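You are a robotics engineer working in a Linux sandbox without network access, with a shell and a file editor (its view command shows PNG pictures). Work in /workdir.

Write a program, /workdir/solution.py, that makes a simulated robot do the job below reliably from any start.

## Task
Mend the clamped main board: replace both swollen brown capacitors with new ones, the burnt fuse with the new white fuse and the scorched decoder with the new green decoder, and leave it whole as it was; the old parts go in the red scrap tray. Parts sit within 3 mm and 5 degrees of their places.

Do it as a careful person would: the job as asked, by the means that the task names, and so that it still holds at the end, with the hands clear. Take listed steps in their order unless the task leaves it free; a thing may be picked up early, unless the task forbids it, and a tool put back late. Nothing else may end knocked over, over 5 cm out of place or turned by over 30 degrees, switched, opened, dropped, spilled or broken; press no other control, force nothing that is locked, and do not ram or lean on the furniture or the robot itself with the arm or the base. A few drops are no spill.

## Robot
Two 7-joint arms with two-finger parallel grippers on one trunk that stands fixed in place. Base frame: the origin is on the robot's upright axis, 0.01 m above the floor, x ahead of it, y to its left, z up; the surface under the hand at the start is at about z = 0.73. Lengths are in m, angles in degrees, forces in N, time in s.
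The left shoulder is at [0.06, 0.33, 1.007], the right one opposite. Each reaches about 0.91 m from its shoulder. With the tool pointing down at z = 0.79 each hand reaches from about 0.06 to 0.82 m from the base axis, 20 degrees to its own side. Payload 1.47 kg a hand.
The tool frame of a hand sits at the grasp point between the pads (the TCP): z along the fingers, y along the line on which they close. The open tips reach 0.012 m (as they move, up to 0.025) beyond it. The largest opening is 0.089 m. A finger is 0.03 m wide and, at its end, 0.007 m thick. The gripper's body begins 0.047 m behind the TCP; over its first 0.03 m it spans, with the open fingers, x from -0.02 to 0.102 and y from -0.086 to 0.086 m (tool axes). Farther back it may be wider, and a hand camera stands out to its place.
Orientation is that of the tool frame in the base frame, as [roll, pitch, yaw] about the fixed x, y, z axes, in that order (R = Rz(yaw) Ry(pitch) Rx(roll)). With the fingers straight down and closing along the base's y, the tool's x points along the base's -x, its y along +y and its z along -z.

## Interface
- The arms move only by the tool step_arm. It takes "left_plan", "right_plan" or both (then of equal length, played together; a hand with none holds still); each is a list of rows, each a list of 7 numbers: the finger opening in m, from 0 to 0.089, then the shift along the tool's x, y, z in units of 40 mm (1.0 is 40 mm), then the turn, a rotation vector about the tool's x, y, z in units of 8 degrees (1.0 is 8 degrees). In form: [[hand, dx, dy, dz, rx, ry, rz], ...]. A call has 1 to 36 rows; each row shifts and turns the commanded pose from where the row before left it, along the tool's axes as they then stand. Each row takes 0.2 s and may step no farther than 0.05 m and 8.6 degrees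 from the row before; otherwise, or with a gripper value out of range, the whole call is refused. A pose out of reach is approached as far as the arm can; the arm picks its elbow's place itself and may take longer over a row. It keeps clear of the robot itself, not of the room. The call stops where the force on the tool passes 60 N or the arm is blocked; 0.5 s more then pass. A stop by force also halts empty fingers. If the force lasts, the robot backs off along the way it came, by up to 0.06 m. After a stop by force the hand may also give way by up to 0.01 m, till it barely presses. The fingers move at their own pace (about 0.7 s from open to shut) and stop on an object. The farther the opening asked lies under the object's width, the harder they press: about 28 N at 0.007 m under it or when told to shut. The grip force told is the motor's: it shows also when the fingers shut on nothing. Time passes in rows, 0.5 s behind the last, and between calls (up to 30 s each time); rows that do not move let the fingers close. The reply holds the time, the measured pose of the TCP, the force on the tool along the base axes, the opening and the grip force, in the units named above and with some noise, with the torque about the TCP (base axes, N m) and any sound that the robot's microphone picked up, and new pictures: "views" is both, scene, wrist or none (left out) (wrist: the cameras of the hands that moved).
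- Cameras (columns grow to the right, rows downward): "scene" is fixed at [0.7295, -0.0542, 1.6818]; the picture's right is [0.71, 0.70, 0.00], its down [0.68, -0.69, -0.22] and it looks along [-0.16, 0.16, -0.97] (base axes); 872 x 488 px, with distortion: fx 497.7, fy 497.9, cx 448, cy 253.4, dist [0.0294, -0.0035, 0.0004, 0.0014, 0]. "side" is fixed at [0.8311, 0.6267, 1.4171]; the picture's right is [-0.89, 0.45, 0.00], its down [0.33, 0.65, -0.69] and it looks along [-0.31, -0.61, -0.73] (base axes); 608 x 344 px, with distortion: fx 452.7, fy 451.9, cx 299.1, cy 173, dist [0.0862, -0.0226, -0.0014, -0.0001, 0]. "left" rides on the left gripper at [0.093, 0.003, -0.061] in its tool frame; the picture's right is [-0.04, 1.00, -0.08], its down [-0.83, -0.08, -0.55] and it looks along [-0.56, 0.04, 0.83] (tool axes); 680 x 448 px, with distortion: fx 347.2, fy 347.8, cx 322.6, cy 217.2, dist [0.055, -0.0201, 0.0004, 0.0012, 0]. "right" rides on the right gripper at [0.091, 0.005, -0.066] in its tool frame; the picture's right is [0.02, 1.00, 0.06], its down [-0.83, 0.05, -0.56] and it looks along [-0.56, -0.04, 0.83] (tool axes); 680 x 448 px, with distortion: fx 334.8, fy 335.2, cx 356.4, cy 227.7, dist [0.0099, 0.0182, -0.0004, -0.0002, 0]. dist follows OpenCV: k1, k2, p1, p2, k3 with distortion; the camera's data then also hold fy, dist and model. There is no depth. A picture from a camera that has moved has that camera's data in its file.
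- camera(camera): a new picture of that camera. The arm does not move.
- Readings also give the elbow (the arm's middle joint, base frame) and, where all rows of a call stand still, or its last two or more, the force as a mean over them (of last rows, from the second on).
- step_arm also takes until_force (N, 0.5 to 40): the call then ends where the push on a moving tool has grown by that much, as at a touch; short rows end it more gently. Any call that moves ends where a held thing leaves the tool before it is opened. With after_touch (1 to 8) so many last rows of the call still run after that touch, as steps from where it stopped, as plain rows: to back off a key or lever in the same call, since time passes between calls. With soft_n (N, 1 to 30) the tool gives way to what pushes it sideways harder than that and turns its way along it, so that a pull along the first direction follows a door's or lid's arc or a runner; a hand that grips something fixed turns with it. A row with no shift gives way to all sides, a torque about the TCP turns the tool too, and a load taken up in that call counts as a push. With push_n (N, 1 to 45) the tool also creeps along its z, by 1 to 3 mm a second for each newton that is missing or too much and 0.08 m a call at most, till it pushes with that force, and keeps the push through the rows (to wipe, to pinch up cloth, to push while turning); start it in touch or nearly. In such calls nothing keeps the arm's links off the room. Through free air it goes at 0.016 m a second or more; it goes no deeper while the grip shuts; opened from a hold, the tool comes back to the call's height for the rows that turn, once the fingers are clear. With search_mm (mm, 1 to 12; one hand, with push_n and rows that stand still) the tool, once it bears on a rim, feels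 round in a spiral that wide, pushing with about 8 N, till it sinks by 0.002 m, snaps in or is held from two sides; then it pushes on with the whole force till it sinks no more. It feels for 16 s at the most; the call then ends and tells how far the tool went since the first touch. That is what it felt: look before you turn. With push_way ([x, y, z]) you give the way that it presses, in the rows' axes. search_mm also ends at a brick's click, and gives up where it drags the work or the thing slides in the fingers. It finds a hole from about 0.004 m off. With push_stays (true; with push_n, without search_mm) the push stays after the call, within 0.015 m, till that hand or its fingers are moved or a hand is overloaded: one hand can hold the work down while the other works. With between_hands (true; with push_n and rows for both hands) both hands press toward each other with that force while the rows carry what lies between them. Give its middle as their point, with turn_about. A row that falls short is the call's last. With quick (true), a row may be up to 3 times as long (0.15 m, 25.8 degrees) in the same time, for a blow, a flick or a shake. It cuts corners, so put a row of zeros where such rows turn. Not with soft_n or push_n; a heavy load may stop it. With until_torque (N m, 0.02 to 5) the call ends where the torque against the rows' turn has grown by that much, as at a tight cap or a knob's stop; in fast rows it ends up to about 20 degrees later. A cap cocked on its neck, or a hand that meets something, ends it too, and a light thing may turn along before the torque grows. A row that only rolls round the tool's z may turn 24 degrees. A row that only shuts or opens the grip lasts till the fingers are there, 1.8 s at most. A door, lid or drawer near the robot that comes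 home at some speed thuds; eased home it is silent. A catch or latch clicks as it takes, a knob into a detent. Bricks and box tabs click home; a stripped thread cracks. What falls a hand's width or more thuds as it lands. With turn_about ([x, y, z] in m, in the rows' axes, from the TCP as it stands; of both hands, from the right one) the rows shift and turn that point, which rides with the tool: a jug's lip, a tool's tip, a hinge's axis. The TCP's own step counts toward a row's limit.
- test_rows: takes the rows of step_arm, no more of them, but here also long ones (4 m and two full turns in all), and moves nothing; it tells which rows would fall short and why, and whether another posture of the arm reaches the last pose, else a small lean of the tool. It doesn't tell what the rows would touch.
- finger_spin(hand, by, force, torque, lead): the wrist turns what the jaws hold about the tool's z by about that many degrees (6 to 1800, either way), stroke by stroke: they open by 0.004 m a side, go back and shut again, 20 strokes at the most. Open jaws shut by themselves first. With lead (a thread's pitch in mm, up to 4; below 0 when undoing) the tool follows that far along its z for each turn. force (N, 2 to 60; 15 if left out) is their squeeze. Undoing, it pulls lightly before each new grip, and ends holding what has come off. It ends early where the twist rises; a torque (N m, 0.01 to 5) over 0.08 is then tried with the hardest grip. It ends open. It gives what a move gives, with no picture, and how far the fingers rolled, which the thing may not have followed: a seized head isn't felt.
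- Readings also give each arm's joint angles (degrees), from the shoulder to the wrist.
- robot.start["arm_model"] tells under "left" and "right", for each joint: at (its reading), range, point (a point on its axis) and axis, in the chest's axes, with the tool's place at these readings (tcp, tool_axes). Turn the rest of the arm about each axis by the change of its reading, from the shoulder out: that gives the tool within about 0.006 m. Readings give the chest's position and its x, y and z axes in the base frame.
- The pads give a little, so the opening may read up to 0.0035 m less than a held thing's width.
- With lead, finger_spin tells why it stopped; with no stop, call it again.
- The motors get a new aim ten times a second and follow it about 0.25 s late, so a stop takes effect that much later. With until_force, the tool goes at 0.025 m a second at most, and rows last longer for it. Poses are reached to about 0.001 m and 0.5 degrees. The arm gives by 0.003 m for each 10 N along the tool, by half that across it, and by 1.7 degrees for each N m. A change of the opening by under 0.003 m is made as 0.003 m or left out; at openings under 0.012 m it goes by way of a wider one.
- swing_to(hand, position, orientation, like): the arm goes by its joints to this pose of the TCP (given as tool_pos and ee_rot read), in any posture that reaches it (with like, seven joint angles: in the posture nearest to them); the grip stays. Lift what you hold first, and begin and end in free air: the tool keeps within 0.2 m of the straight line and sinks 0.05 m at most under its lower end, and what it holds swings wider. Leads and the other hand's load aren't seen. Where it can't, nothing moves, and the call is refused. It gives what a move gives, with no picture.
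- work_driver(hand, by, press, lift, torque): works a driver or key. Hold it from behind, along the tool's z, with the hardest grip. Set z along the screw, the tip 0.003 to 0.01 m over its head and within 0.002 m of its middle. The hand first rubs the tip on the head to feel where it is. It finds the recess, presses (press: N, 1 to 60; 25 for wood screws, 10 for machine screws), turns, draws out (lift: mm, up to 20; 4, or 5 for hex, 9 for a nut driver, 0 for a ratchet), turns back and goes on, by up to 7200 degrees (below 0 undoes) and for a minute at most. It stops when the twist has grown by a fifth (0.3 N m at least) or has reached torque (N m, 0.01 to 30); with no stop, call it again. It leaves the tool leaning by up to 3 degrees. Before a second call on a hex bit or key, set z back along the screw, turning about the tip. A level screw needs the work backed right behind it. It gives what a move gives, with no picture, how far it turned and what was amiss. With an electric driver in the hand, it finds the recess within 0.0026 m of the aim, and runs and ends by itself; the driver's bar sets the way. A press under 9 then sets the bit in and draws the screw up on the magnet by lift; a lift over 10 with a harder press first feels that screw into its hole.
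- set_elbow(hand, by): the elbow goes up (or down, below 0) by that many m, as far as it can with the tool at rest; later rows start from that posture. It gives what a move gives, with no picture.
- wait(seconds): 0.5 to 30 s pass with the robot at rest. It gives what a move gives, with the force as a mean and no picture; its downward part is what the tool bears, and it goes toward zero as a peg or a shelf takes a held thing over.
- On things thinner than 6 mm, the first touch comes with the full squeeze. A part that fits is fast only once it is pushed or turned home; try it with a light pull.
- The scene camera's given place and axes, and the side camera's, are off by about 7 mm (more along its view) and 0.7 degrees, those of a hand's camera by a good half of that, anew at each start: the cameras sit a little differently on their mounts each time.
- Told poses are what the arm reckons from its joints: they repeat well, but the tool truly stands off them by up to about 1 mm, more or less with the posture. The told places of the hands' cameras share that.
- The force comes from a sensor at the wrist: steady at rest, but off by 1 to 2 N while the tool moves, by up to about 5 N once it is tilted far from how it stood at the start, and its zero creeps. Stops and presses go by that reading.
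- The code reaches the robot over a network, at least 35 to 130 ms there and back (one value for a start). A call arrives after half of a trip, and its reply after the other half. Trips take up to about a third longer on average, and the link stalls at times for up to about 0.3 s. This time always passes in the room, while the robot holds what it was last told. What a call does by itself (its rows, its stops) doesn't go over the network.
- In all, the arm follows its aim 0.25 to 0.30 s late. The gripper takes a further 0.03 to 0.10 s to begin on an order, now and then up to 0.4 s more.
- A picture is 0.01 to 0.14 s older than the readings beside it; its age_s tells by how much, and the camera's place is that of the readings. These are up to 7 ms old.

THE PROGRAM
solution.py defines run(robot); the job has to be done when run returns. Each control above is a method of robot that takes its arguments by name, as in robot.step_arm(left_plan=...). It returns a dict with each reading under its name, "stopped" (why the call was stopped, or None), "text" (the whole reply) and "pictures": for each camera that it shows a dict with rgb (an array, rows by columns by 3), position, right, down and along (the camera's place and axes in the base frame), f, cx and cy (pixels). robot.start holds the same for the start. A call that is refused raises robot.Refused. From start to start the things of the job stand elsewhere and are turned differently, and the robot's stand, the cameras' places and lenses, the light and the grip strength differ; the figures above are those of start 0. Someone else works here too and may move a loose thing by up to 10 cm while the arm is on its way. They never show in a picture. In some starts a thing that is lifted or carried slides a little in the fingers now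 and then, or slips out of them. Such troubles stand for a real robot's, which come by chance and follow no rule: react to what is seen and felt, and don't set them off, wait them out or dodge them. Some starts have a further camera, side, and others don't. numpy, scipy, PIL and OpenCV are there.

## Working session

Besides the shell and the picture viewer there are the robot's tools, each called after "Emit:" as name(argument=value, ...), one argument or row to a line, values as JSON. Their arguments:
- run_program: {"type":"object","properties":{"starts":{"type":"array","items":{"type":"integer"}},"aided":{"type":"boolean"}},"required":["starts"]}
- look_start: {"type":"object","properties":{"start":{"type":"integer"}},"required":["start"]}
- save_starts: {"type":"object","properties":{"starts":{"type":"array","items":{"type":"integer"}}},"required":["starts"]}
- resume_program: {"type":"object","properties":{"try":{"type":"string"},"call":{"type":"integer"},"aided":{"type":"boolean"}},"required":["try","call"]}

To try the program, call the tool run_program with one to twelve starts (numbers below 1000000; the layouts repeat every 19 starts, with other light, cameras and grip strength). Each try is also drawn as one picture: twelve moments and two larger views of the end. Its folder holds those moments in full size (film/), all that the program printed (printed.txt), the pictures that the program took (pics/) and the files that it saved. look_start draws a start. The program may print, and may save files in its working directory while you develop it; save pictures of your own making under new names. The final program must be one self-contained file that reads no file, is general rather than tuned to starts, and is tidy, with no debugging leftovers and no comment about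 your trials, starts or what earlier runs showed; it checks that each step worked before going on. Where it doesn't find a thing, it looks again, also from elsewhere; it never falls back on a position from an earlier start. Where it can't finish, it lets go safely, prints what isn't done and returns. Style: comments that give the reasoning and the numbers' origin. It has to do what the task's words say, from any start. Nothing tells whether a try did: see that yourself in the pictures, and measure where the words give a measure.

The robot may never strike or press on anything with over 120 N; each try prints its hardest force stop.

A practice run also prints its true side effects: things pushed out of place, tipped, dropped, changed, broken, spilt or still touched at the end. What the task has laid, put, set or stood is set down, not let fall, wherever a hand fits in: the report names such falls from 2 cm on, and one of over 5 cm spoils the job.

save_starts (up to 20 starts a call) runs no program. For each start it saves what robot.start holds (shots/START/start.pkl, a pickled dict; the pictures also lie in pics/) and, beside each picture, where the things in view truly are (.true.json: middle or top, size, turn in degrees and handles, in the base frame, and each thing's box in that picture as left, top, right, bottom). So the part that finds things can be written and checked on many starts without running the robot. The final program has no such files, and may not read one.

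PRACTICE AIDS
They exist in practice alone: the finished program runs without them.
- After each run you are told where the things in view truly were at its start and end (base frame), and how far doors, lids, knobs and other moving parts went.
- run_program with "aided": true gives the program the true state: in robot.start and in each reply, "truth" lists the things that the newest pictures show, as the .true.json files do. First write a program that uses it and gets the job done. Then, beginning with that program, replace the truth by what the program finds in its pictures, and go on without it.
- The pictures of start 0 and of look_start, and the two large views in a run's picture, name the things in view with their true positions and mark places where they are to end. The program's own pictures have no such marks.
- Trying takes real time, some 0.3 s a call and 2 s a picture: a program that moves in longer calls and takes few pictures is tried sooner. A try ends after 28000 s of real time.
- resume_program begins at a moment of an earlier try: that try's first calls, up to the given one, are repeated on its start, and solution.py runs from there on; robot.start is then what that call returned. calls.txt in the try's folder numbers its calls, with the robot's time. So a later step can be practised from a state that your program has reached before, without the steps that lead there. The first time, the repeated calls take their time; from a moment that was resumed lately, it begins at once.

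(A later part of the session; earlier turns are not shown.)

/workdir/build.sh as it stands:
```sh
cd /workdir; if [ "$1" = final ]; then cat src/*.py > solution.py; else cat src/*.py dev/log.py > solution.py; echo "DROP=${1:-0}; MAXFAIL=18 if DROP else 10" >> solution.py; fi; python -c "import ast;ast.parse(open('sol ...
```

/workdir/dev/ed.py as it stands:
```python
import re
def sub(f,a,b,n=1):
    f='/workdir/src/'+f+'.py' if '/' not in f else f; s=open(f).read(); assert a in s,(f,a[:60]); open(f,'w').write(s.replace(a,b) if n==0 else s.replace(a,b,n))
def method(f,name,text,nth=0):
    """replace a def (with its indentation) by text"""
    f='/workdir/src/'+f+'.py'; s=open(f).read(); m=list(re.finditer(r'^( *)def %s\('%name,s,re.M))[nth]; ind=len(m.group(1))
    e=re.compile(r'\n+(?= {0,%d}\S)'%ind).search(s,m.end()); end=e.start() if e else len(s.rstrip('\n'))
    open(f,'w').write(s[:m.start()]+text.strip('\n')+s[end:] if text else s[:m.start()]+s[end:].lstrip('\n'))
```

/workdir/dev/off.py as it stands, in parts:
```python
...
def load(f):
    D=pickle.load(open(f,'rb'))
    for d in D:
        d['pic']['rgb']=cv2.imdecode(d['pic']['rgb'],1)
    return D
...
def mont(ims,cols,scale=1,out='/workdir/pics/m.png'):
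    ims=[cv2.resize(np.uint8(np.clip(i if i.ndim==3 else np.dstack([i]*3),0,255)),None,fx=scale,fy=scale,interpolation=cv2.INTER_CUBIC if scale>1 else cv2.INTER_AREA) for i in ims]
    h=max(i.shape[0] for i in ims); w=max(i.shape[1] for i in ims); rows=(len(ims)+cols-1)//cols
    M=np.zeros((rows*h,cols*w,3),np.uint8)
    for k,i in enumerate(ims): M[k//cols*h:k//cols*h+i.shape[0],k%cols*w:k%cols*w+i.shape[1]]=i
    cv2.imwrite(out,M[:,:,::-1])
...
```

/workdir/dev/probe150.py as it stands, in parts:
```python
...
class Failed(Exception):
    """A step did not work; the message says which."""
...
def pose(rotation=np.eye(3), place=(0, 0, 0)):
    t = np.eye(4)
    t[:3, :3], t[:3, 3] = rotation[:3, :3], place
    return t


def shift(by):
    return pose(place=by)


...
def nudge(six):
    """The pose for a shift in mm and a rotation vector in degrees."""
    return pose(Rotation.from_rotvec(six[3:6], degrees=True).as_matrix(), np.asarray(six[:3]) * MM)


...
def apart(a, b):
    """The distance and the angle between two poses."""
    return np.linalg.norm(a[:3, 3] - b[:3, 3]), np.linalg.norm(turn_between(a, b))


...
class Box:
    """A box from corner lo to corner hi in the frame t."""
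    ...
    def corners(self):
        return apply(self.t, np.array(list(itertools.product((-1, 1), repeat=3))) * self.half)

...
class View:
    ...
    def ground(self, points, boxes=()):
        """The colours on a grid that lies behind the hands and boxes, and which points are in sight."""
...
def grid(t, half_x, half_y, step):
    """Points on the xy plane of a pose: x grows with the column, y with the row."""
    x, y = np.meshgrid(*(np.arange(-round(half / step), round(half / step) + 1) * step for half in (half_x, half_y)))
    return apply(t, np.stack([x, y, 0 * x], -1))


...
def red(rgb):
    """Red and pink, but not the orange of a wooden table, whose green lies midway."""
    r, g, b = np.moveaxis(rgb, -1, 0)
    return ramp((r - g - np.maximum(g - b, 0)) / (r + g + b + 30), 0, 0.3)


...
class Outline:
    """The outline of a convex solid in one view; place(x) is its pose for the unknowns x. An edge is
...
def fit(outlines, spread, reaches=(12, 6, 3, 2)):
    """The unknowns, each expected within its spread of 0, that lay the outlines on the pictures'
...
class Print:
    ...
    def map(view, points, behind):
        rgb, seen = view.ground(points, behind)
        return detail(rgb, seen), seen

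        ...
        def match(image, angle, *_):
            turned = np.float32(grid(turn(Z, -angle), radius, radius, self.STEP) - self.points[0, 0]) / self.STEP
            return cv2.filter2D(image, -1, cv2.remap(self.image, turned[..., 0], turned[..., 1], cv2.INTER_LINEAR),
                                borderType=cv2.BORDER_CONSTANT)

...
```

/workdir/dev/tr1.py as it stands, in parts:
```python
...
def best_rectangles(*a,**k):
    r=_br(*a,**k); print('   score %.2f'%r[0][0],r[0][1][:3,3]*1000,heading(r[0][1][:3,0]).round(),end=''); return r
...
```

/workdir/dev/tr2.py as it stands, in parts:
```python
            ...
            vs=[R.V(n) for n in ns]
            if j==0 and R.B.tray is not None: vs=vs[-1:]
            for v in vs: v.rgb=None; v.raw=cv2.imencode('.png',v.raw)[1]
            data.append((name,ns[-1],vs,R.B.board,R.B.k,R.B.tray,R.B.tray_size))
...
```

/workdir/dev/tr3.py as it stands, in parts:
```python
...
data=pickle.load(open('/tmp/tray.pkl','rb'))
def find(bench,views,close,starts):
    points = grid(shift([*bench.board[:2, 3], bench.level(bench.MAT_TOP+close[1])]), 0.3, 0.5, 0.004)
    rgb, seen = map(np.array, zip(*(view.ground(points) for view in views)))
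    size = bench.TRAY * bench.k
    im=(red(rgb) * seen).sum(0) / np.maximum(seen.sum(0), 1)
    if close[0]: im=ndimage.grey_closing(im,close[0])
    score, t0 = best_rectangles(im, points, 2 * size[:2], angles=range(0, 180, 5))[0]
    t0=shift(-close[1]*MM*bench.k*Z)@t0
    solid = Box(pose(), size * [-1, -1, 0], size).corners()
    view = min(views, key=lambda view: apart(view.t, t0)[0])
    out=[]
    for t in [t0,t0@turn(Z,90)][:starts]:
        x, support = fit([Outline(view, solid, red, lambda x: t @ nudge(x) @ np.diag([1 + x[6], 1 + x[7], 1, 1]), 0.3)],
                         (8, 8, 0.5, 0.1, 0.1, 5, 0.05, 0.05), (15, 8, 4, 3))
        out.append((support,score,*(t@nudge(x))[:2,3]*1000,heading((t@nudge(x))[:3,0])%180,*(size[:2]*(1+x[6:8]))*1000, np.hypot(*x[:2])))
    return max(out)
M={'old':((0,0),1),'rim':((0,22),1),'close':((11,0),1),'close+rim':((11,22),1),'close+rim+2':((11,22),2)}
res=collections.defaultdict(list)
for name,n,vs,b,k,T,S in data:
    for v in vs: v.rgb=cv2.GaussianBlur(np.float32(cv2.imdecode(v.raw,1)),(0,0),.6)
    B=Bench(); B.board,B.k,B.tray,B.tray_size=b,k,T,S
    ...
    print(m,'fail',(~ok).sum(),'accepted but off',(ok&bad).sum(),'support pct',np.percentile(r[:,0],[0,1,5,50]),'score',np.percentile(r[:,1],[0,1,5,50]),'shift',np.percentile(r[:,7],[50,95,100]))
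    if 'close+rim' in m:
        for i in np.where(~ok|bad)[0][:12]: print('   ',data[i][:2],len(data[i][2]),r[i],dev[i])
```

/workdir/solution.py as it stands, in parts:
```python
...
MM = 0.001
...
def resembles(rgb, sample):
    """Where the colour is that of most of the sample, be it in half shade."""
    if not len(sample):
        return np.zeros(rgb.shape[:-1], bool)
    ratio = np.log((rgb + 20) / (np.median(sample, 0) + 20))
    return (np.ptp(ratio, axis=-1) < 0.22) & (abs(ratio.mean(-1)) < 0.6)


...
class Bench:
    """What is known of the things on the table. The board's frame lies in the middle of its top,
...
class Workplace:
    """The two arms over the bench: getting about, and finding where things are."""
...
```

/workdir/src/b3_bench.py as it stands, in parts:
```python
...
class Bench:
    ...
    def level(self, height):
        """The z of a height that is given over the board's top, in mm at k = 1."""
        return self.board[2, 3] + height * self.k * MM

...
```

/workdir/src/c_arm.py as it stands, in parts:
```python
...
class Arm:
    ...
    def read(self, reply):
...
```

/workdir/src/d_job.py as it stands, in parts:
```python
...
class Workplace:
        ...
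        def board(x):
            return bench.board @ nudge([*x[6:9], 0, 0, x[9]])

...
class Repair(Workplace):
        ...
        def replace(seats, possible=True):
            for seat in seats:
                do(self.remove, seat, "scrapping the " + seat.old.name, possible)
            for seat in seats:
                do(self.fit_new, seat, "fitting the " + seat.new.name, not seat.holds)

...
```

```bash
cd /workdir/dev && python - <<'E'
s=open('tr3.py').read()
s=s.replace("size = bench.TRAY * bench.k\n","size = bench.TRAY * bench.k if bench.tray is None or not keep else bench.tray_size\n").replace("close,starts):","close,starts,keep=False):")
s=s.replace("M={'old':((0,0),1),'rim':((0,22),1),'close':((11,0),1),'close+rim':((11,22),1),'close+rim+2':((11,22),2)}","M={'rim':((0,22),1),'close+rim':((11,22),1),'close+rim+keep':((11,22),1,True)}")
s=s.replace("    for v in vs: v.rgb=cv2","    vs=vs[-1:]\n    for v in vs: v.rgb=cv2").replace("if 'close+rim' in m:","if 1:")
open('tr3.py','w').write(s)
E
time python tr3.py
```

```text
rim fail 0 accepted but off 1 support pct [0.45 0.68 0.7  0.81] score [0.5  0.54 0.58 0.73] shift [1.81 3.79 7.47]
    ('045_start112', 43) 2 [   0.7     0.9   625.64 -363.85   85.67   68.92   55.19    2.3 ] [ 0.04  3.14  0.24 -0.    0.06]
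close+rim fail 0 accepted but off 1 support pct [0.45 0.68 0.7  0.81] score [0.64 0.67 0.69 0.84] shift [1.77 3.48 7.21]
    ('045_start112', 43) 2 [   0.7     0.94  625.64 -363.85   85.67   68.92   55.19    2.3 ] [ 0.04  3.14  0.24 -0.    0.06]
close+rim+keep fail 0 accepted but off 8 support pct [0.5  0.67 0.72 0.8 ] score [0.68 0.69 0.74 0.86] shift [1.64 2.66 7.21]
    ('026_start102', 45) 2 [   0.68    0.85  684.11 -237.91   89.84   61.69   57.39    0.81] [  0.26   0.24 -89.99   4.5   -3.88]
    ('026_start102', 85) 1 [   0.8     0.91  683.79 -238.14   89.85   61.3    57.18    1.06] [ -0.06   0.01 -89.97   4.1   -4.09]
    ('026_start102', 133) 1 [   0.8     0.89  683.9  -238.26   89.82   61.23   57.14    0.87] [  0.05  -0.11 -90.01   4.04  -4.14]
    ('030_start121', 89) 1 [   0.8     0.98  682.8  -239.19  179.73   57.12   61.35    0.56] [-0.35 -0.19 90.02 -4.19  4.25]
    ('030_start121', 131) 1 [   0.8     0.98  683.15 -239.    179.74   57.07   61.28    0.71] [ 0.01  0.   90.03 -4.24  4.18]
    ('030_start121', 393) 1 [   0.8     0.98  682.98 -239.05  179.66   57.1    61.31    0.32] [-0.17 -0.05 89.95 -4.2   4.21]
    ('030_start121', 534) 1 [   0.8     0.98  683.3  -238.96  179.7    57.01   61.25    0.9 ] [ 0.15  0.04 89.99 -4.29  4.15]
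    ('045_start112', 43) 2 [   0.7     0.94  625.64 -363.85   85.67   68.92   55.19    2.3 ] [ 0.08  3.13  0.24 -0.01  0.04]
real	4m23.112s
user	4m20.699s
sys	0m2.564s
```

```bash
cd /workdir/dev && python - <<'E'
from ed import *
method('d_job','find_tray','''
    def find_tray(self, views):
        """Take the tray's pose and size from the red box in these views. From above, its outline is
        its rim, so it is first sought in a map at the rim's height."""
        bench, size = self.bench, self.bench.TRAY * self.bench.k
        points = grid(shift([*bench.board[:2, 3], bench.level(bench.MAT_TOP) + size[2]]), 0.3, 0.5, 0.004)
        rgb, seen = map(np.array, zip(*(view.ground(points) for view in views)))
        score, rim = best_rectangles((red(rgb) * seen).sum(0) / np.maximum(seen.sum(0), 1), points, 2 * size[:2],
                                     angles=range(0, 180, 5))[0]
        t, solid = rim @ shift(-size[2] * Z), Box(pose(), size * [-1, -1, 0], size).corners()
        view = min(views, key=lambda view: apart(view.t, t)[0])      # it tapers, so only from above is it a box
        x, support = fit([Outline(view, solid, red, lambda x: t @ nudge(x) @ np.diag([1 + x[6], 1 + x[7], 1, 1]), 0.3)],
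                         (8, 8, 0.5, 0.1, 0.1, 5, 0.05, 0.05), (15, 8, 4, 3))
        if score < 0.3 or support < 0.35:
            raise Failed("the scrap tray was not found")
        bench.tray, bench.tray_size = t @ nudge(x), size * [1 + x[6], 1 + x[7], 1]
''')
E
cd /workdir && python - <<'E'
import glob,re,collections,numpy as np
S=collections.defaultdict(list); F=collections.Counter(); n=0
for f in sorted(glob.glob('runs/*/log.txt')):
    r=f.split('/')[1]
    if int(r[:3])<29: continue
    n+=1
    for l in open(f):
        m=re.match(r'#   fit (\S+) \[.*\] (\S+)',l)
        if m: S[m[1]].append((float(m[2]),r))
        m=re.match(r'# FAILED in (\S+) (.*)',l)
        if m: F[m[1]+': '+re.sub(r'\(.*','',m[2])[:70]]+=1
        if l.startswith('# REFUSED'): F[re.sub(r'[\d.]+','N',l[:90].strip())]+=1
print(n,'runs')
for k,v in S.items():
    a=np.array([x[0] for x in v]); print(k,len(a),np.percentile(a,[0,1,5,25,50]).round(2))
for k,c in F.most_common(): print(c,k)
E
```

```text
45 runs
calibrate 264 [0.48 0.5  0.55 0.68 0.75]
find_tray 370 [0.   0.   0.39 0.76 0.79]
find_mat 88 [0.47 0.53 0.59 0.87 0.94]
register 1658 [0.15 0.41 0.55 0.79 0.91]
<genexpr> 129 [0.15 0.24 0.35 0.5  0.58]
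measure_loose 2973 [0.   0.   0.01 0.06 0.24]
examine 193 [0.01 0.06 0.37 0.9  0.99]
pick_up 338 [0.   0.03 0.5  0.88 1.  ]
measure_held 3239 [0.01 0.04 0.31 0.58 0.69]
examine_cover 149 [0.   0.   0.   0.13 0.27]
found_in 30 [0.45 0.46 0.52 0.69 0.8 ]
settled 104 [0.24 0.74 0.82 0.93 1.  ]
29 # REFUSED swing_to it found no way there; nothing moved
5 fit_new: the new fuse cannot be gripped where it lies
4 put_down: the swollen capacitor has slipped away
4 remove: the swollen capacitor cannot be gripped where it lies
4 pick_up: the left hand missed the new capacitor
4 remove: the scorched decoder cannot be gripped where it lies
4 fit_new: the right hand missed the new decoder
4 set_in: dropped on the clips
4 hand_over: the new capacitor cannot be handed over as it is held
3 set_in: the new capacitor has slipped away
3 put_down: the new fuse has slipped away
3 hand_over: the new decoder has slipped away
3 fit_new: no shield cover was found
3 hand_over: the new capacitor has slipped away
3 set_in: the new fuse has slipped away
3 uncover: no shield cover was found
3 remove: the right hand missed the swollen capacitor
3 fit_new: the left hand missed the new capacitor
3 pick_up: the left hand missed the new decoder
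3 set_in: the new capacitor did not go in
2 set_in: the shield cover has slipped away
2 fit_new: the new capacitor did not snap home
2 press_home: the new capacitor has slipped away
2 put_down: the shield cover has slipped away
2 put_down: the scorched decoder has slipped away
2 remove: the burnt fuse has slipped away
1 fit_new: the shield cover cannot be gripped where it lies
1 put_down: there is no room to put the burnt fuse down
1 pick_up: the new fuse has slipped away
1 pick_up: the right hand missed the swollen capacitor
1 pick_up: the left hand missed the new fuse
1 set_in: the new decoder has slipped away
1 pick_up: the right hand missed the shield cover
1 set_in: the left arm did not get there 
1 pick_up: the right hand missed the new decoder
1 fit_new: the new capacitor did not come out
1 uncover: something lies on the board
1 pick_up: the new capacitor has slipped away
1 put_down: the new capacitor has slipped away
1 pick_up: the right hand missed the new capacitor
1 fit_new: the new fuse did not snap home
```

```bash
cd /workdir && python - <<'E'
import glob,re,collections,numpy as np
A=[]
for f in sorted(glob.glob('runs/*/log.txt')):
    r=f.split('/')[1]
    if int(r[:3])<29: continue
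    v=[float(l.split()[-1]) for l in open(f) if l.startswith('#   fit calibrate')]
    if len(v)==6: A+= [v[:3],v[3:]]
print(np.percentile(A,[0,5,50],axis=0))
E
sh build.sh final && python dev/lint.py | head -4; awk 'length>120' solution.py | wc -l; cp solution.py dev/final_050.py; cd dev && sed -i 's/^_fit,_br.*/pass/' tr1.py && python tr1.py
```

```text
[[0.48   0.62   0.53  ]
 [0.52   0.6735 0.5635]
 [0.74   0.77   0.71  ]]
unused local edges {'x'}
unused local roll {'view', 'k', 't'}
unused local doubt {'view', 'k', 't'}
stored, never read []
0
049_start180 59      -> [ 640.81 -212.34  741.02] [64.18 56.14 28.05]
049_start180 104      -> [ 640.59 -212.39  741.02] [64.15 56.11 28.05]
049_start180 109      -> [ 640.68 -212.48  741.02] [64.16 56.12 28.05]
049_start180 150      -> [ 640.34 -212.29  741.02] [64.17 56.14 28.05]
049_start180 407      -> [ 640.71 -213.2   741.02] [64.19 56.15 28.05]
049_start180 445      -> [ 640.35 -212.79  741.02] [64.17 56.13 28.05]
049_start180 447      -> [ 641.27 -212.5   741.01] [63.77 55.83 28.05]
049_start180 465      -> [ 640.31 -212.58  741.02] [64.22 56.16 28.05]
049_start180 467      -> [ 640.74 -213.01  741.01] [63.69 55.77 28.05]
049_start189 59      -> [ 708.59 -213.52  746.51] [63.12 56.34 27.5 ]
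049_start189 104      -> [ 708.86 -214.08  746.51] [63.16 56.23 27.5 ]
049_start189 109      -> [ 708.67 -214.3   746.51] [63.09 56.29 27.5 ]
049_start189 152      -> [ 709.17 -214.52  746.51] [63.17 56.25 27.5 ]
049_start189 338      -> [ 708.63 -214.11  746.51] [63.11 56.31 27.5 ]
049_start189 378      -> [ 708.57 -214.02  746.51] [63.15 56.36 27.5 ]
049_start189 503      -> [ 708.86 -214.21  746.51] [63.17 56.33 27.5 ]
049_start189 540      -> [ 708.84 -214.23  746.51] [63.14 56.31 27.5 ]
049_start189 542      -> [ 710.41 -213.96  746.51] [63.11 55.39 27.5 ]
049_start189 557      -> [ 708.24 -213.84  746.51] [63.01 56.21 27.5 ]
049_start189 559      -> [ 710.21 -214.04  746.5 ] [63.09 55.38 27.5 ]
```

Emit:
run_program(
  starts=[191,192,193,194,195,196,197,198,199,200,201,208],
)

```text
start 191: the program ran to its end; ended at 1086 s after 713 calls; force stops 0; side effects: none; picture: runs/050_start191/film.png
truly, at the start (base frame, m): clamped main board middle [0.616, -0.095, 0.771], turned -86.0 degrees; new blue capacitor middle [0.674, 0.145, 0.763], turned -66.0 degrees; new blue capacitor middle [0.653, 0.084, 0.763], turned -98.0 degrees; new white fuse middle [0.58, 0.024, 0.755], turned -144.0 degrees; new green decoder middle [0.475, -0.01, 0.752], turned -163.0 degrees; tin shield cover middle [0.637, -0.142, 0.795], turned -86.0 degrees; swollen brown capacitor middle [0.584, -0.032, 0.796], turned -86.0 degrees; swollen brown capacitor middle [0.641, -0.028, 0.796], turned -86.0 degrees; burnt fuse middle [0.578, -0.096, 0.787], turned -86.0 degrees; red scrap tray top [0.666, -0.352, 0.756], turned -83.0 degrees; slate work mat middle [0.612, -0.114, 0.754], turned -83.0 degrees; red scrap tray middle [0.666, -0.352, 0.765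], turned -83.0 degrees
truly, at the end (base frame, m): clamped main board middle [0.616, -0.095, 0.771], turned -86.0 degrees; new blue capacitor middle [0.584, -0.032, 0.797], turned -87.0 degrees; new blue capacitor middle [0.641, -0.028, 0.796], turned -86.0 degrees; new white fuse middle [0.578, -0.095, 0.786], turned 94.0 degrees; new green decoder middle [0.636, -0.141, 0.793], turned -86.0 degrees; tin shield cover middle [0.636, -0.141, 0.795], turned -86.0 degrees; swollen brown capacitor middle [0.685, -0.313, 0.767], turned -43.0 degrees; swollen brown capacitor middle [0.654, -0.373, 0.767], turned -50.0 degrees; burnt fuse middle [0.664, -0.324, 0.759], turned -16.0 degrees; scorched decoder middle [0.631, -0.337, 0.76], turned -77.0 degrees; red scrap tray top [0.666, -0.352, 0.756], turned -83.0 degrees; blue cloth middle [0.573, -0.557, 0.765], its own corners [[0.703, -0.605, 0.745], [0.657, -0.53, 0.745], [0.509, -0.495, 0.745], [0.442, -0.639, 0.766]], 28% lying open; red scrap tray middle [0.666, -0.352, 0.765], turned -83.0 degrees; slate work mat middle [0.612, -0.114, 0.754], turned -83.0 degrees
The board is mended.

start 192: the program ran to its end; ended at 1150 s after 773 calls; force stops 0; side effects: none; picture: runs/050_start192/film.png
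truly, at the start (base frame, m): clamped main board middle [0.66, -0.006, 0.764], turned -88.0 degrees; new blue capacitor middle [0.807, 0.25, 0.752], turned 20.0 degrees; new blue capacitor middle [0.801, 0.136, 0.749], turned 3.0 degrees; new white fuse middle [0.656, 0.331, 0.749], turned 44.0 degrees; new green decoder middle [0.56, 0.147, 0.742], turned -178.0 degrees; tin shield cover middle [0.679, -0.051, 0.787], turned -88.0 degrees; swollen brown capacitor middle [0.632, 0.055, 0.788], turned -88.0 degrees; swollen brown capacitor middle [0.687, 0.057, 0.788], turned -88.0 degrees; burnt fuse middle [0.625, -0.005, 0.779], turned -88.0 degrees; red scrap tray top [0.669, -0.215, 0.75], turned -96.0 degrees; red scrap tray middle [0.669, -0.215, 0.761], turned -96.0 degrees; blue cloth middle [0.592, -0.488, 0.759], its own corners [[0.716, -0.55, 0.739], [0.679, -0.47, 0.739], [0.535, -0.419, 0.739], [0.453, -0.554, 0.761]], 28% lying open; slate work mat middle [0.67, 0.017, 0.748], turned -96.0 degrees
truly, at the end (base frame, m): clamped main board middle [0.66, -0.006, 0.764], turned -89.0 degrees; new blue capacitor middle [0.632, 0.055, 0.788], turned -88.0 degrees; new blue capacitor middle [0.687, 0.056, 0.788], turned -89.0 degrees; new white fuse middle [0.625, -0.005, 0.779], turned -89.0 degrees; new green decoder middle [0.678, -0.051, 0.785], turned -89.0 degrees; tin shield cover middle [0.678, -0.051, 0.787], turned -89.0 degrees; swollen brown capacitor middle [0.633, -0.256, 0.761], turned -81.0 degrees; swollen brown capacitor middle [0.673, -0.214, 0.761], turned -89.0 degrees; burnt fuse middle [0.688, -0.184, 0.753], turned -108.0 degrees; scorched decoder middle [0.64, -0.185, 0.754], turned -69.0 degrees; red scrap tray top [0.669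, -0.215, 0.75], turned -96.0 degrees; blue cloth middle [0.592, -0.488, 0.759], its own corners [[0.716, -0.55, 0.739], [0.679, -0.47, 0.739], [0.535, -0.419, 0.739], [0.453, -0.554, 0.761]], 28% lying open; red scrap tray middle [0.669, -0.215, 0.761], turned -96.0 degrees
Trouble: the swollen capacitor did not come out
Trouble: the swollen capacitor did not come out
Trouble: there is no room to put the swollen capacitor down
The board is mended.

start 193: the program ran to its end; ended at 1017 s after 679 calls; force stops 0; side effects: none; picture: runs/050_start193/film.png
truly, at the start (base frame, m): clamped main board middle [0.6, -0.016, 0.771], turned -88.0 degrees; new blue capacitor middle [0.682, 0.216, 0.763], turned -120.0 degrees; new blue capacitor middle [0.742, 0.176, 0.755], turned -143.0 degrees; new white fuse middle [0.5, 0.207, 0.755], turned 71.0 degrees; new green decoder middle [0.507, -0.041, 0.756], turned 0.0 degrees; tin shield cover middle [0.619, -0.062, 0.795], turned -88.0 degrees; swollen brown capacitor middle [0.57, 0.048, 0.796], turned -88.0 degrees; swollen brown capacitor middle [0.627, 0.05, 0.796], turned -88.0 degrees; burnt fuse middle [0.562, -0.015, 0.786], turned -88.0 degrees; red scrap tray top [0.622, -0.264, 0.756], turned -88.0 degrees; red scrap tray middle [0.622, -0.264, 0.767], turned -88.0 degrees; slate work mat middle [0.59, -0.023, 0.754], turned -88.0 degrees; blue cloth middle [0.581, -0.535, 0.765], its own corners [[0.712, -0.579, 0.745], [0.665, -0.505, 0.745], [0.515, -0.474, 0.745], [0.452, -0.619, 0.766]], 28% lying open
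truly, at the end (base frame, m): clamped main board middle [0.599, -0.015, 0.771], turned -88.0 degrees; new blue capacitor middle [0.626, 0.051, 0.796], turned -87.0 degrees; new blue capacitor middle [0.569, 0.049, 0.796], turned -88.0 degrees; new white fuse middle [0.562, -0.014, 0.786], turned 92.0 degrees; new green decoder middle [0.619, -0.062, 0.792], turned -88.0 degrees; tin shield cover middle [0.619, -0.062, 0.795], turned -88.0 degrees; swollen brown capacitor middle [0.591, -0.245, 0.767], turned -97.0 degrees; swollen brown capacitor middle [0.652, -0.275, 0.767], turned -130.0 degrees; burnt fuse middle [0.635, -0.233, 0.76], turned -168.0 degrees; scorched decoder middle [0.621, -0.291, 0.76], turned -71.0 degrees; red scrap tray top [0.622, -0.264, 0.756], turned -88.0 degrees; blue cloth middle [0.581, -0.535, 0.765], its own corners [[0.712, -0.579, 0.745], [0.665, -0.505, 0.745], [0.515, -0.474, 0.745], [0.452, -0.619, 0.766]], 28% lying open; red scrap tray middle [0.622, -0.264, 0.767], turned -88.0 degrees
Trouble: the right hand missed the new fuse
The board is mended.

start 194: the program ran to its end; ended at 985 s after 659 calls; force stops 0; side effects: none; picture: runs/050_start194/film.png
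truly, at the start (base frame, m): clamped main board middle [0.617, -0.026, 0.768], turned -92.0 degrees; new blue capacitor middle [0.74, -0.036, 0.753], turned 89.0 degrees; new blue capacitor middle [0.758, 0.207, 0.753], turned 170.0 degrees; new white fuse middle [0.547, 0.236, 0.753], turned -108.0 degrees; new green decoder middle [0.516, -0.032, 0.754], turned 20.0 degrees; tin shield cover middle [0.633, -0.074, 0.792], turned -92.0 degrees; swollen brown capacitor middle [0.593, 0.039, 0.793], turned -92.0 degrees; swollen brown capacitor middle [0.649, 0.036, 0.793], turned -92.0 degrees; burnt fuse middle [0.58, -0.023, 0.784], turned -92.0 degrees; red scrap tray top [0.645, -0.255, 0.754], turned -89.0 degrees; red scrap tray middle [0.645, -0.255, 0.763], turned -89.0 degrees; slate work mat middle [0.616, -0.017, 0.751], turned -89.0 degrees
truly, at the end (base frame, m): clamped main board middle [0.617, -0.026, 0.768], turned -92.0 degrees; new blue capacitor middle [0.649, 0.037, 0.794], turned -92.0 degrees; new blue capacitor middle [0.592, 0.039, 0.793], turned -92.0 degrees; new white fuse middle [0.58, -0.022, 0.784], turned -92.0 degrees; new green decoder middle [0.633, -0.073, 0.79], turned -92.0 degrees; tin shield cover middle [0.633, -0.073, 0.792], turned -92.0 degrees; swollen brown capacitor middle [0.679, -0.287, 0.764], turned -120.0 degrees; swollen brown capacitor middle [0.627, -0.241, 0.764], turned -125.0 degrees; burnt fuse middle [0.633, -0.284, 0.757], turned -95.0 degrees; scorched decoder middle [0.626, -0.282, 0.762], turned -95.0 degrees; red scrap tray top [0.646, -0.255, 0.754], turned -88.0 degrees; blue cloth middle [0.602, -0.528, 0.763], its own corners [[0.733, -0.574, 0.743], [0.687, -0.5, 0.743], [0.537, -0.467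, 0.743], [0.473, -0.611, 0.764]], 28% lying open; red scrap tray middle [0.646, -0.255, 0.763], turned -88.0 degrees
The board is mended.

start 195: the program ran to its end; ended at 1057 s after 663 calls; force stops 0; side effects: none; picture: runs/050_start195/film.png
truly, at the start (base frame, m): clamped main board middle [0.604, -0.097, 0.769], turned -87.0 degrees; new blue capacitor middle [0.702, 0.081, 0.761], turned 174.0 degrees; new blue capacitor middle [0.757, 0.146, 0.754], turned 167.0 degrees; new white fuse middle [0.56, 0.212, 0.754], turned -111.0 degrees; new green decoder middle [0.542, 0.102, 0.755], turned 58.0 degrees; tin shield cover middle [0.623, -0.142, 0.792], turned -87.0 degrees; swollen brown capacitor middle [0.574, -0.036, 0.793], turned -87.0 degrees; swollen brown capacitor middle [0.629, -0.033, 0.793], turned -87.0 degrees; burnt fuse middle [0.568, -0.097, 0.784], turned -87.0 degrees; red scrap tray top [0.606, -0.297, 0.755], turned -94.0 degrees; red scrap tray middle [0.606, -0.297, 0.766], turned -94.0 degrees; blue cloth middle [0.545, -0.557, 0.764], its own corners [[0.671, -0.613, 0.744], [0.631, -0.535, 0.744], [0.485, -0.49, 0.744], [0.409, -0.629, 0.765]], 28% lying open; slate work mat middle [0.601, -0.062, 0.752], turned -95.0 degrees
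truly, at the end (base frame, m): clamped main board middle [0.604, -0.096, 0.769], turned -87.0 degrees; new blue capacitor middle [0.629, -0.032, 0.794], turned -87.0 degrees; new blue capacitor middle [0.574, -0.035, 0.793], turned -87.0 degrees; new white fuse middle [0.568, -0.097, 0.784], turned -87.0 degrees; new green decoder middle [0.624, -0.141, 0.79], turned -87.0 degrees; tin shield cover middle [0.624, -0.141, 0.792], turned -87.0 degrees; swollen brown capacitor middle [0.604, -0.284, 0.766], turned -43.0 degrees; swollen brown capacitor middle [0.584, -0.315, 0.766], turned -59.0 degrees; burnt fuse middle [0.626, -0.308, 0.758], turned -106.0 degrees; scorched decoder middle [0.635, -0.326, 0.76], turned -108.0 degrees; red scrap tray top [0.606, -0.297, 0.755], turned -94.0 degrees; blue cloth middle [0.545, -0.557, 0.764], its own corners [[0.671, -0.613, 0.744], [0.631, -0.535, 0.744], [0.485, -0.49, 0.744], [0.409, -0.629, 0.765]], 28% lying open; red scrap tray middle [0.606, -0.297, 0.766], turned -94.0 degrees
Trouble: the left hand missed the new capacitor
The board is mended.

start 196: the program ran to its end; ended at 993 s after 674 calls; force stops 0; side effects: none; picture: runs/050_start196/film.png
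truly, at the start (base frame, m): clamped main board middle [0.589, -0.15, 0.772], turned -88.0 degrees; new blue capacitor middle [0.716, 0.013, 0.756], turned -117.0 degrees; new blue capacitor middle [0.712, -0.207, 0.756], turned -9.0 degrees; new white fuse middle [0.558, 0.155, 0.756], turned -27.0 degrees; new green decoder middle [0.455, -0.006, 0.749], turned -113.0 degrees; tin shield cover middle [0.608, -0.197, 0.796], turned -88.0 degrees; swollen brown capacitor middle [0.559, -0.086, 0.797], turned -88.0 degrees; swollen brown capacitor middle [0.616, -0.084, 0.797], turned -88.0 degrees; burnt fuse middle [0.551, -0.149, 0.788], turned -88.0 degrees; red scrap tray top [0.597, -0.356, 0.757], turned -92.0 degrees; slate work mat middle [0.581, -0.113, 0.755], turned -92.0 degrees; red scrap tray middle [0.597, -0.356, 0.767], turned -92.0 degrees
truly, at the end (base frame, m): clamped main board middle [0.588, -0.15, 0.772], turned -88.0 degrees; new blue capacitor middle [0.558, -0.085, 0.797], turned -87.0 degrees; new blue capacitor middle [0.615, -0.083, 0.797], turned -89.0 degrees; new white fuse middle [0.55, -0.149, 0.788], turned -88.0 degrees; new green decoder middle [0.608, -0.196, 0.794], turned -87.0 degrees; tin shield cover middle [0.608, -0.196, 0.796], turned -88.0 degrees; swollen brown capacitor middle [0.621, -0.307, 0.768], turned 69.0 degrees; swollen brown capacitor middle [0.628, -0.401, 0.768], turned -79.0 degrees; burnt fuse middle [0.61, -0.347, 0.76], turned 5.0 degrees; scorched decoder middle [0.594, -0.386, 0.763], turned -85.0 degrees; red scrap tray top [0.597, -0.356, 0.757], turned -92.0 degrees; red scrap tray middle [0.597, -0.356, 0.767], turned -92.0 degrees; blue cloth middle [0.537, -0.622, 0.766], its own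 corners [[0.665, -0.676, 0.746], [0.623, -0.599, 0.746], [0.476, -0.557, 0.746], [0.403, -0.698, 0.768]], 28% lying open; slate work mat middle [0.581, -0.113, 0.755], turned -92.0 degrees
Trouble: the new capacitor has slipped away
The board is mended.

start 197: the program ran to its end; ended at 915 s after 627 calls; force stops 0; side effects: none; picture: runs/050_start197/film.png
truly, at the start (base frame, m): clamped main board middle [0.647, -0.039, 0.767], turned -87.0 degrees; new blue capacitor middle [0.708, 0.095, 0.759], turned 65.0 degrees; new blue capacitor middle [0.811, 0.221, 0.751], turned -46.0 degrees; new white fuse middle [0.629, 0.293, 0.751], turned -122.0 degrees; new green decoder middle [0.599, 0.203, 0.752], turned -40.0 degrees; tin shield cover middle [0.668, -0.085, 0.791], turned -87.0 degrees; swollen brown capacitor middle [0.616, 0.024, 0.792], turned -87.0 degrees; swollen brown capacitor middle [0.673, 0.027, 0.792], turned -87.0 degrees; burnt fuse middle [0.61, -0.039, 0.783], turned -87.0 degrees; red scrap tray top [0.684, -0.239, 0.752], turned -90.0 degrees; red scrap tray middle [0.684, -0.239, 0.762], turned -90.0 degrees; slate work mat middle [0.66, 0.002, 0.75], turned -90.0 degrees
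truly, at the end (base frame, m): clamped main board middle [0.647, -0.039, 0.767], turned -87.0 degrees; new blue capacitor middle [0.673, 0.027, 0.792], turned -87.0 degrees; new blue capacitor middle [0.616, 0.024, 0.792], turned -87.0 degrees; new white fuse middle [0.609, -0.039, 0.783], turned 93.0 degrees; new green decoder middle [0.667, -0.085, 0.789], turned -87.0 degrees; tin shield cover middle [0.667, -0.085, 0.791], turned -87.0 degrees; swollen brown capacitor middle [0.652, -0.226, 0.763], turned -116.0 degrees; swollen brown capacitor middle [0.705, -0.252, 0.763], turned -130.0 degrees; burnt fuse middle [0.663, -0.27, 0.755], turned 176.0 degrees; scorched decoder middle [0.668, -0.263, 0.768], turned -90.0 degrees; red scrap tray top [0.684, -0.239, 0.752], turned -90.0 degrees; blue cloth middle [0.634, -0.509, 0.761], its own corners [[0.763, -0.558, 0.741], [0.719, -0.483, 0.741], [0.57, -0.446, 0.741], [0.503, -0.589, 0.762]], 28% lying open; red scrap tray middle [0.684, -0.239, 0.762], turned -90.0 degrees
The board is mended.

start 198: the program ran to its end; ended at 944 s after 583 calls; force stops 0; side effects: none; picture: runs/050_start198/film.png
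truly, at the start (base frame, m): clamped main board middle [0.646, -0.008, 0.761], turned -80.0 degrees; new blue capacitor middle [0.78, 0.284, 0.746], turned -44.0 degrees; new blue capacitor middle [0.716, 0.169, 0.753], turned 136.0 degrees; new white fuse middle [0.556, 0.326, 0.746], turned -64.0 degrees; new green decoder middle [0.551, 0.102, 0.747], turned -10.0 degrees; tin shield cover middle [0.67, -0.049, 0.783], turned -80.0 degrees; swollen brown capacitor middle [0.609, 0.047, 0.785], turned -80.0 degrees; swollen brown capacitor middle [0.662, 0.057, 0.785], turned -80.0 degrees; burnt fuse middle [0.611, -0.013, 0.776], turned -80.0 degrees; red scrap tray top [0.677, -0.196, 0.747], turned -89.0 degrees; slate work mat middle [0.649, 0.032, 0.745], turned -89.0 degrees; red scrap tray middle [0.677, -0.196, 0.758], turned -89.0 degrees; blue cloth middle [0.636, -0.479, 0.757], its own corners [[0.767, -0.525, 0.736], [0.72, -0.451, 0.736], [0.571, -0.418, 0.736], [0.507, -0.563, 0.758]], 28% lying open
truly, at the end (base frame, m): clamped main board middle [0.645, -0.008, 0.761], turned -80.0 degrees; new blue capacitor middle [0.609, 0.048, 0.785], turned -79.0 degrees; new blue capacitor middle [0.662, 0.057, 0.785], turned -80.0 degrees; new white fuse middle [0.61, -0.012, 0.775], turned -80.0 degrees; new green decoder middle [0.67, -0.049, 0.781], turned -79.0 degrees; tin shield cover middle [0.67, -0.049, 0.783], turned -80.0 degrees; swollen brown capacitor middle [0.681, -0.206, 0.758], turned -17.0 degrees; swollen brown capacitor middle [0.663, -0.178, 0.758], turned -133.0 degrees; burnt fuse middle [0.662, -0.224, 0.75], turned -179.0 degrees; scorched decoder middle [0.651, -0.24, 0.754], turned -76.0 degrees; red scrap tray top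 [0.677, -0.196, 0.747], turned -89.0 degrees; blue cloth middle [0.636, -0.479, 0.757], its own corners [[0.767, -0.525, 0.736], [0.72, -0.451, 0.736], [0.571, -0.418, 0.736], [0.507, -0.563, 0.758]], 28% lying open; red scrap tray middle [0.677, -0.196, 0.758], turned -89.0 degrees
The board is mended.

start 199: the program ran to its end; ended at 957 s after 634 calls; force stops 0; side effects: none; picture: runs/050_start199/film.png
truly, at the start (base frame, m): clamped main board middle [0.639, 0.013, 0.758], turned -106.0 degrees; new blue capacitor middle [0.804, 0.285, 0.742], turned 97.0 degrees; new blue capacitor middle [0.736, 0.165, 0.75], turned -100.0 degrees; new white fuse middle [0.617, 0.268, 0.742], turned -137.0 degrees; new green decoder middle [0.593, 0.224, 0.743], turned 170.0 degrees; tin shield cover middle [0.644, -0.037, 0.782], turned -106.0 degrees; swollen brown capacitor middle [0.631, 0.083, 0.783], turned -106.0 degrees; swollen brown capacitor middle [0.685, 0.067, 0.783], turned -106.0 degrees; burnt fuse middle [0.604, 0.025, 0.773], turned -106.0 degrees; red scrap tray top [0.642, -0.209, 0.743], turned -97.0 degrees; red scrap tray middle [0.642, -0.209, 0.752], turned -97.0 degrees; slate work mat middle [0.646, 0.032, 0.741], turned -97.0 degrees
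truly, at the end (base frame, m): clamped main board middle [0.639, 0.013, 0.758], turned -106.0 degrees; new blue capacitor middle [0.685, 0.068, 0.783], turned -106.0 degrees; new blue capacitor middle [0.63, 0.083, 0.783], turned -106.0 degrees; new white fuse middle [0.604, 0.026, 0.774], turned -106.0 degrees; new green decoder middle [0.644, -0.036, 0.779], turned -106.0 degrees; tin shield cover middle [0.644, -0.036, 0.782], turned -106.0 degrees; swollen brown capacitor middle [0.62, -0.243, 0.754], turned -59.0 degrees; swollen brown capacitor middle [0.619, -0.192, 0.754], turned -140.0 degrees; burnt fuse middle [0.661, -0.238, 0.746], turned -150.0 degrees; scorched decoder middle [0.653, -0.201, 0.747], turned -105.0 degrees; red scrap tray top [0.642, -0.209, 0.743], turned -97.0 degrees; blue cloth middle [0.562, -0.473, 0.752], its own corners [[0.685, -0.536, 0.732], [0.649, -0.456, 0.732], [0.506, -0.403, 0.732], [0.422, -0.537, 0.753]], 28% lying open; red scrap tray middle [0.642, -0.209, 0.752], turned -97.0 degrees
The board is mended.

start 200: the program ran to its end; ended at 1172 s after 776 calls; force stops 1, the hardest at 60 N; side effects: none; picture: runs/050_start200/film.png
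truly, at the start (base frame, m): clamped main board middle [0.67, 0.0, 0.766], turned -89.0 degrees; new blue capacitor middle [0.8, 0.006, 0.75], turned 88.0 degrees; new blue capacitor middle [0.729, 0.159, 0.758], turned -178.0 degrees; new white fuse middle [0.777, 0.303, 0.75], turned 101.0 degrees; new green decoder middle [0.629, 0.237, 0.751], turned 62.0 degrees; tin shield cover middle [0.688, -0.046, 0.79], turned -89.0 degrees; swollen brown capacitor middle [0.641, 0.064, 0.791], turned -89.0 degrees; swollen brown capacitor middle [0.697, 0.065, 0.791], turned -89.0 degrees; burnt fuse middle [0.632, 0.001, 0.781], turned -89.0 degrees; red scrap tray top [0.675, -0.238, 0.752], turned -96.0 degrees; slate work mat middle [0.675, 0.002, 0.749], turned -96.0 degrees
truly, at the end (base frame, m): clamped main board middle [0.67, 0.0, 0.766], turned -89.0 degrees; new blue capacitor middle [0.698, 0.065, 0.791], turned -89.0 degrees; new blue capacitor middle [0.641, 0.064, 0.791], turned -90.0 degrees; new white fuse middle [0.633, 0.002, 0.781], turned 91.0 degrees; new green decoder middle [0.688, -0.046, 0.787], turned -89.0 degrees; tin shield cover middle [0.688, -0.046, 0.79], turned -89.0 degrees; swollen brown capacitor middle [0.647, -0.279, 0.762], turned -39.0 degrees; swollen brown capacitor middle [0.68, -0.235, 0.762], turned -79.0 degrees; burnt fuse middle [0.698, -0.277, 0.755], turned 171.0 degrees; scorched decoder middle [0.644, -0.208, 0.755], turned -70.0 degrees; red scrap tray top [0.675, -0.238, 0.752], turned -96.0 degrees; blue cloth middle [0.6, -0.504, 0.76], its own corners [[0.724, -0.565, 0.74], [0.687, -0.486, 0.74], [0.543, -0.435, 0.74], [0.462, -0.571, 0.762]], 28% lying open; red scrap tray middle [0.675, -0.238,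 0.762], turned -96.0 degrees
Trouble: the swollen capacitor did not come out
Trouble: there is no room to put the swollen capacitor down
The board is mended.

start 201: the program ran to its end; ended at 1320 s after 857 calls; force stops 1, the hardest at 60 N; side effects: none; picture: runs/050_start201/film.png
truly, at the start (base frame, m): clamped main board middle [0.643, 0.049, 0.766], turned -84.0 degrees; new blue capacitor middle [0.713, 0.207, 0.758], turned 8.0 degrees; new blue capacitor middle [0.741, 0.069, 0.758], turned -42.0 degrees; new white fuse middle [0.633, 0.348, 0.75], turned -54.0 degrees; new green decoder middle [0.539, 0.032, 0.75], turned 137.0 degrees; tin shield cover middle [0.665, 0.004, 0.79], turned -84.0 degrees; swollen brown capacitor middle [0.61, 0.111, 0.791], turned -84.0 degrees; swollen brown capacitor middle [0.666, 0.116, 0.791], turned -84.0 degrees; burnt fuse middle [0.606, 0.048, 0.781], turned -84.0 degrees; red scrap tray top [0.679, -0.177, 0.752], turned -88.0 degrees; red scrap tray middle [0.679, -0.177, 0.762], turned -88.0 degrees; blue cloth middle [0.667, -0.453, 0.76], its own corners [[0.8, -0.49, 0.74], [0.749, -0.419, 0.74], [0.597, -0.396, 0.74], [0.543, -0.545, 0.762]], 28% lying open; slate work mat middle [0.647, 0.061, 0.749], turned -88.0 degrees
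truly, at the end (base frame, m): clamped main board middle [0.643, 0.049, 0.766], turned -85.0 degrees; new blue capacitor middle [0.666, 0.116, 0.791], turned -84.0 degrees; new blue capacitor middle [0.61, 0.111, 0.791], turned -84.0 degrees; new white fuse middle [0.606, 0.048, 0.781], turned -85.0 degrees; new green decoder middle [0.665, 0.004, 0.787], turned -84.0 degrees; tin shield cover middle [0.665, 0.004, 0.79], turned -85.0 degrees; swollen brown capacitor middle [0.676, -0.204, 0.762], turned -100.0 degrees; swollen brown capacitor middle [0.683, -0.176, 0.762], turned -85.0 degrees; burnt fuse middle [0.675, -0.139, 0.755], turned 95.0 degrees; scorched decoder middle [0.648, -0.151, 0.756], turned -77.0 degrees; red scrap tray top [0.679, -0.177, 0.752], turned -88.0 degrees; blue cloth middle [0.667, -0.453, 0.76], its own corners [[0.8, -0.49, 0.74], [0.749, -0.419, 0.74], [0.597, -0.396, 0.74], [0.543, -0.545, 0.762]], 28% lying open; red scrap tray middle [0.679, -0.177, 0.762], turned -88.0 degrees
Trouble: the swollen capacitor did not come out
Trouble: there is no room to put the swollen capacitor down
Trouble: the new capacitor cannot be gripped where it lies
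Trouble: the fingers met something beside the new capacitor
Trouble: the new decoder does not sit in the fingers as it should
The board is mended.

start 208: the program ran to its end; ended at 927 s after 620 calls; force stops 0; side effects: none; picture: runs/050_start208/film.png
truly, at the start (base frame, m): clamped main board middle [0.644, 0.017, 0.763], turned -86.0 degrees; new blue capacitor middle [0.634, 0.28, 0.755], turned 76.0 degrees; new blue capacitor middle [0.736, 0.137, 0.755], turned 135.0 degrees; new white fuse middle [0.594, 0.268, 0.748], turned -119.0 degrees; new green decoder middle [0.5, 0.223, 0.741], turned 100.0 degrees; tin shield cover middle [0.665, -0.027, 0.786], turned -86.0 degrees; swollen brown capacitor middle [0.613, 0.078, 0.787], turned -86.0 degrees; swollen brown capacitor middle [0.668, 0.082, 0.787], turned -86.0 degrees; burnt fuse middle [0.608, 0.016, 0.778], turned -86.0 degrees; red scrap tray top [0.705, -0.212, 0.749], turned -83.0 degrees; red scrap tray middle [0.705, -0.212, 0.759], turned -83.0 degrees; slate work mat middle [0.654, 0.017, 0.746], turned -83.0 degrees
truly, at the end (base frame, m): clamped main board middle [0.644, 0.017, 0.763], turned -86.0 degrees; new blue capacitor middle [0.612, 0.078, 0.787], turned -86.0 degrees; new blue capacitor middle [0.667, 0.082, 0.787], turned -85.0 degrees; new white fuse middle [0.607, 0.017, 0.778], turned -86.0 degrees; new green decoder middle [0.664, -0.027, 0.784], turned -85.0 degrees; tin shield cover middle [0.664, -0.027, 0.786], turned -86.0 degrees; swollen brown capacitor middle [0.706, -0.204, 0.759], turned -112.0 degrees; swollen brown capacitor middle [0.73, -0.232, 0.759], turned -127.0 degrees; burnt fuse middle [0.69, -0.238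, 0.752], turned -125.0 degrees; scorched decoder middle [0.672, -0.182, 0.753], turned -64.0 degrees; red scrap tray top [0.705, -0.212, 0.749], turned -83.0 degrees; blue cloth middle [0.69, -0.493, 0.758], its own corners [[0.825, -0.526, 0.738], [0.771, -0.457, 0.738], [0.619, -0.438, 0.738], [0.57, -0.588, 0.759]], 28% lying open; red scrap tray middle [0.705, -0.212, 0.759], turned -83.0 degrees
Trouble: there is no room to put the burnt fuse down
The board is mended.
```

```bash
cd /workdir && cmp solution.py dev/final_050.py && echo same && ls runs/050_start197/film && cd dev && cat > tr4.py <<'E'
from off import *
data=pickle.load(open('/tmp/tray.pkl','rb'))
last={}
for d in data:
    if len(d[2])==1 and d[2][0].t[2,3]-d[3][2,3]<.27: last.setdefault(d[0],[]).append(d)
ims=[]
for name,ds in list(last.items())[-30::3]:
    name,n,vs,b,k,T,S=ds[-2] if len(ds)>1 else ds[-1]
    v=vs[0]; v.rgb=cv2.GaussianBlur(np.float32(cv2.imdecode(v.raw,1)),(0,0),.6)
    J=Workplace.__new__(Workplace); B=J.bench=Bench(); B.board,B.k=b,k; J.find_tray([v])
    points=grid(B.tray@shift(3*MM*Z),*B.tray_size[:2]-6*MM,.003); rgb,seen=v.ground(points)
    raw=resembles(rgb,rgb[seen])&seen
    old=ndimage.binary_closing(np.pad(raw,2,'edge'))[2:-2,2:-2]
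    new=raw|(cv2.blur(np.float32(raw),(3,3))>.7)
    col=[rgb]+[np.dstack([m*255.]*3) for m in (raw,old,new)]
    ims.append(cv2.resize(np.vstack([np.pad(c,((1,1),(1,1),(0,0)),constant_values=128) for c in col]),None,fx=3,fy=3,interpolation=cv2.INTER_NEAREST))
mont(ims,10)
E
python tr4.py
```

```text
same
00_0s.png
01_35s.png
02_72s.png
03_113s.png
04_162s.png
05_225s.png
06_310s.png
07_432s.png
08_595s.png
09_695s.png
10_813s.png
11_915s.png
```

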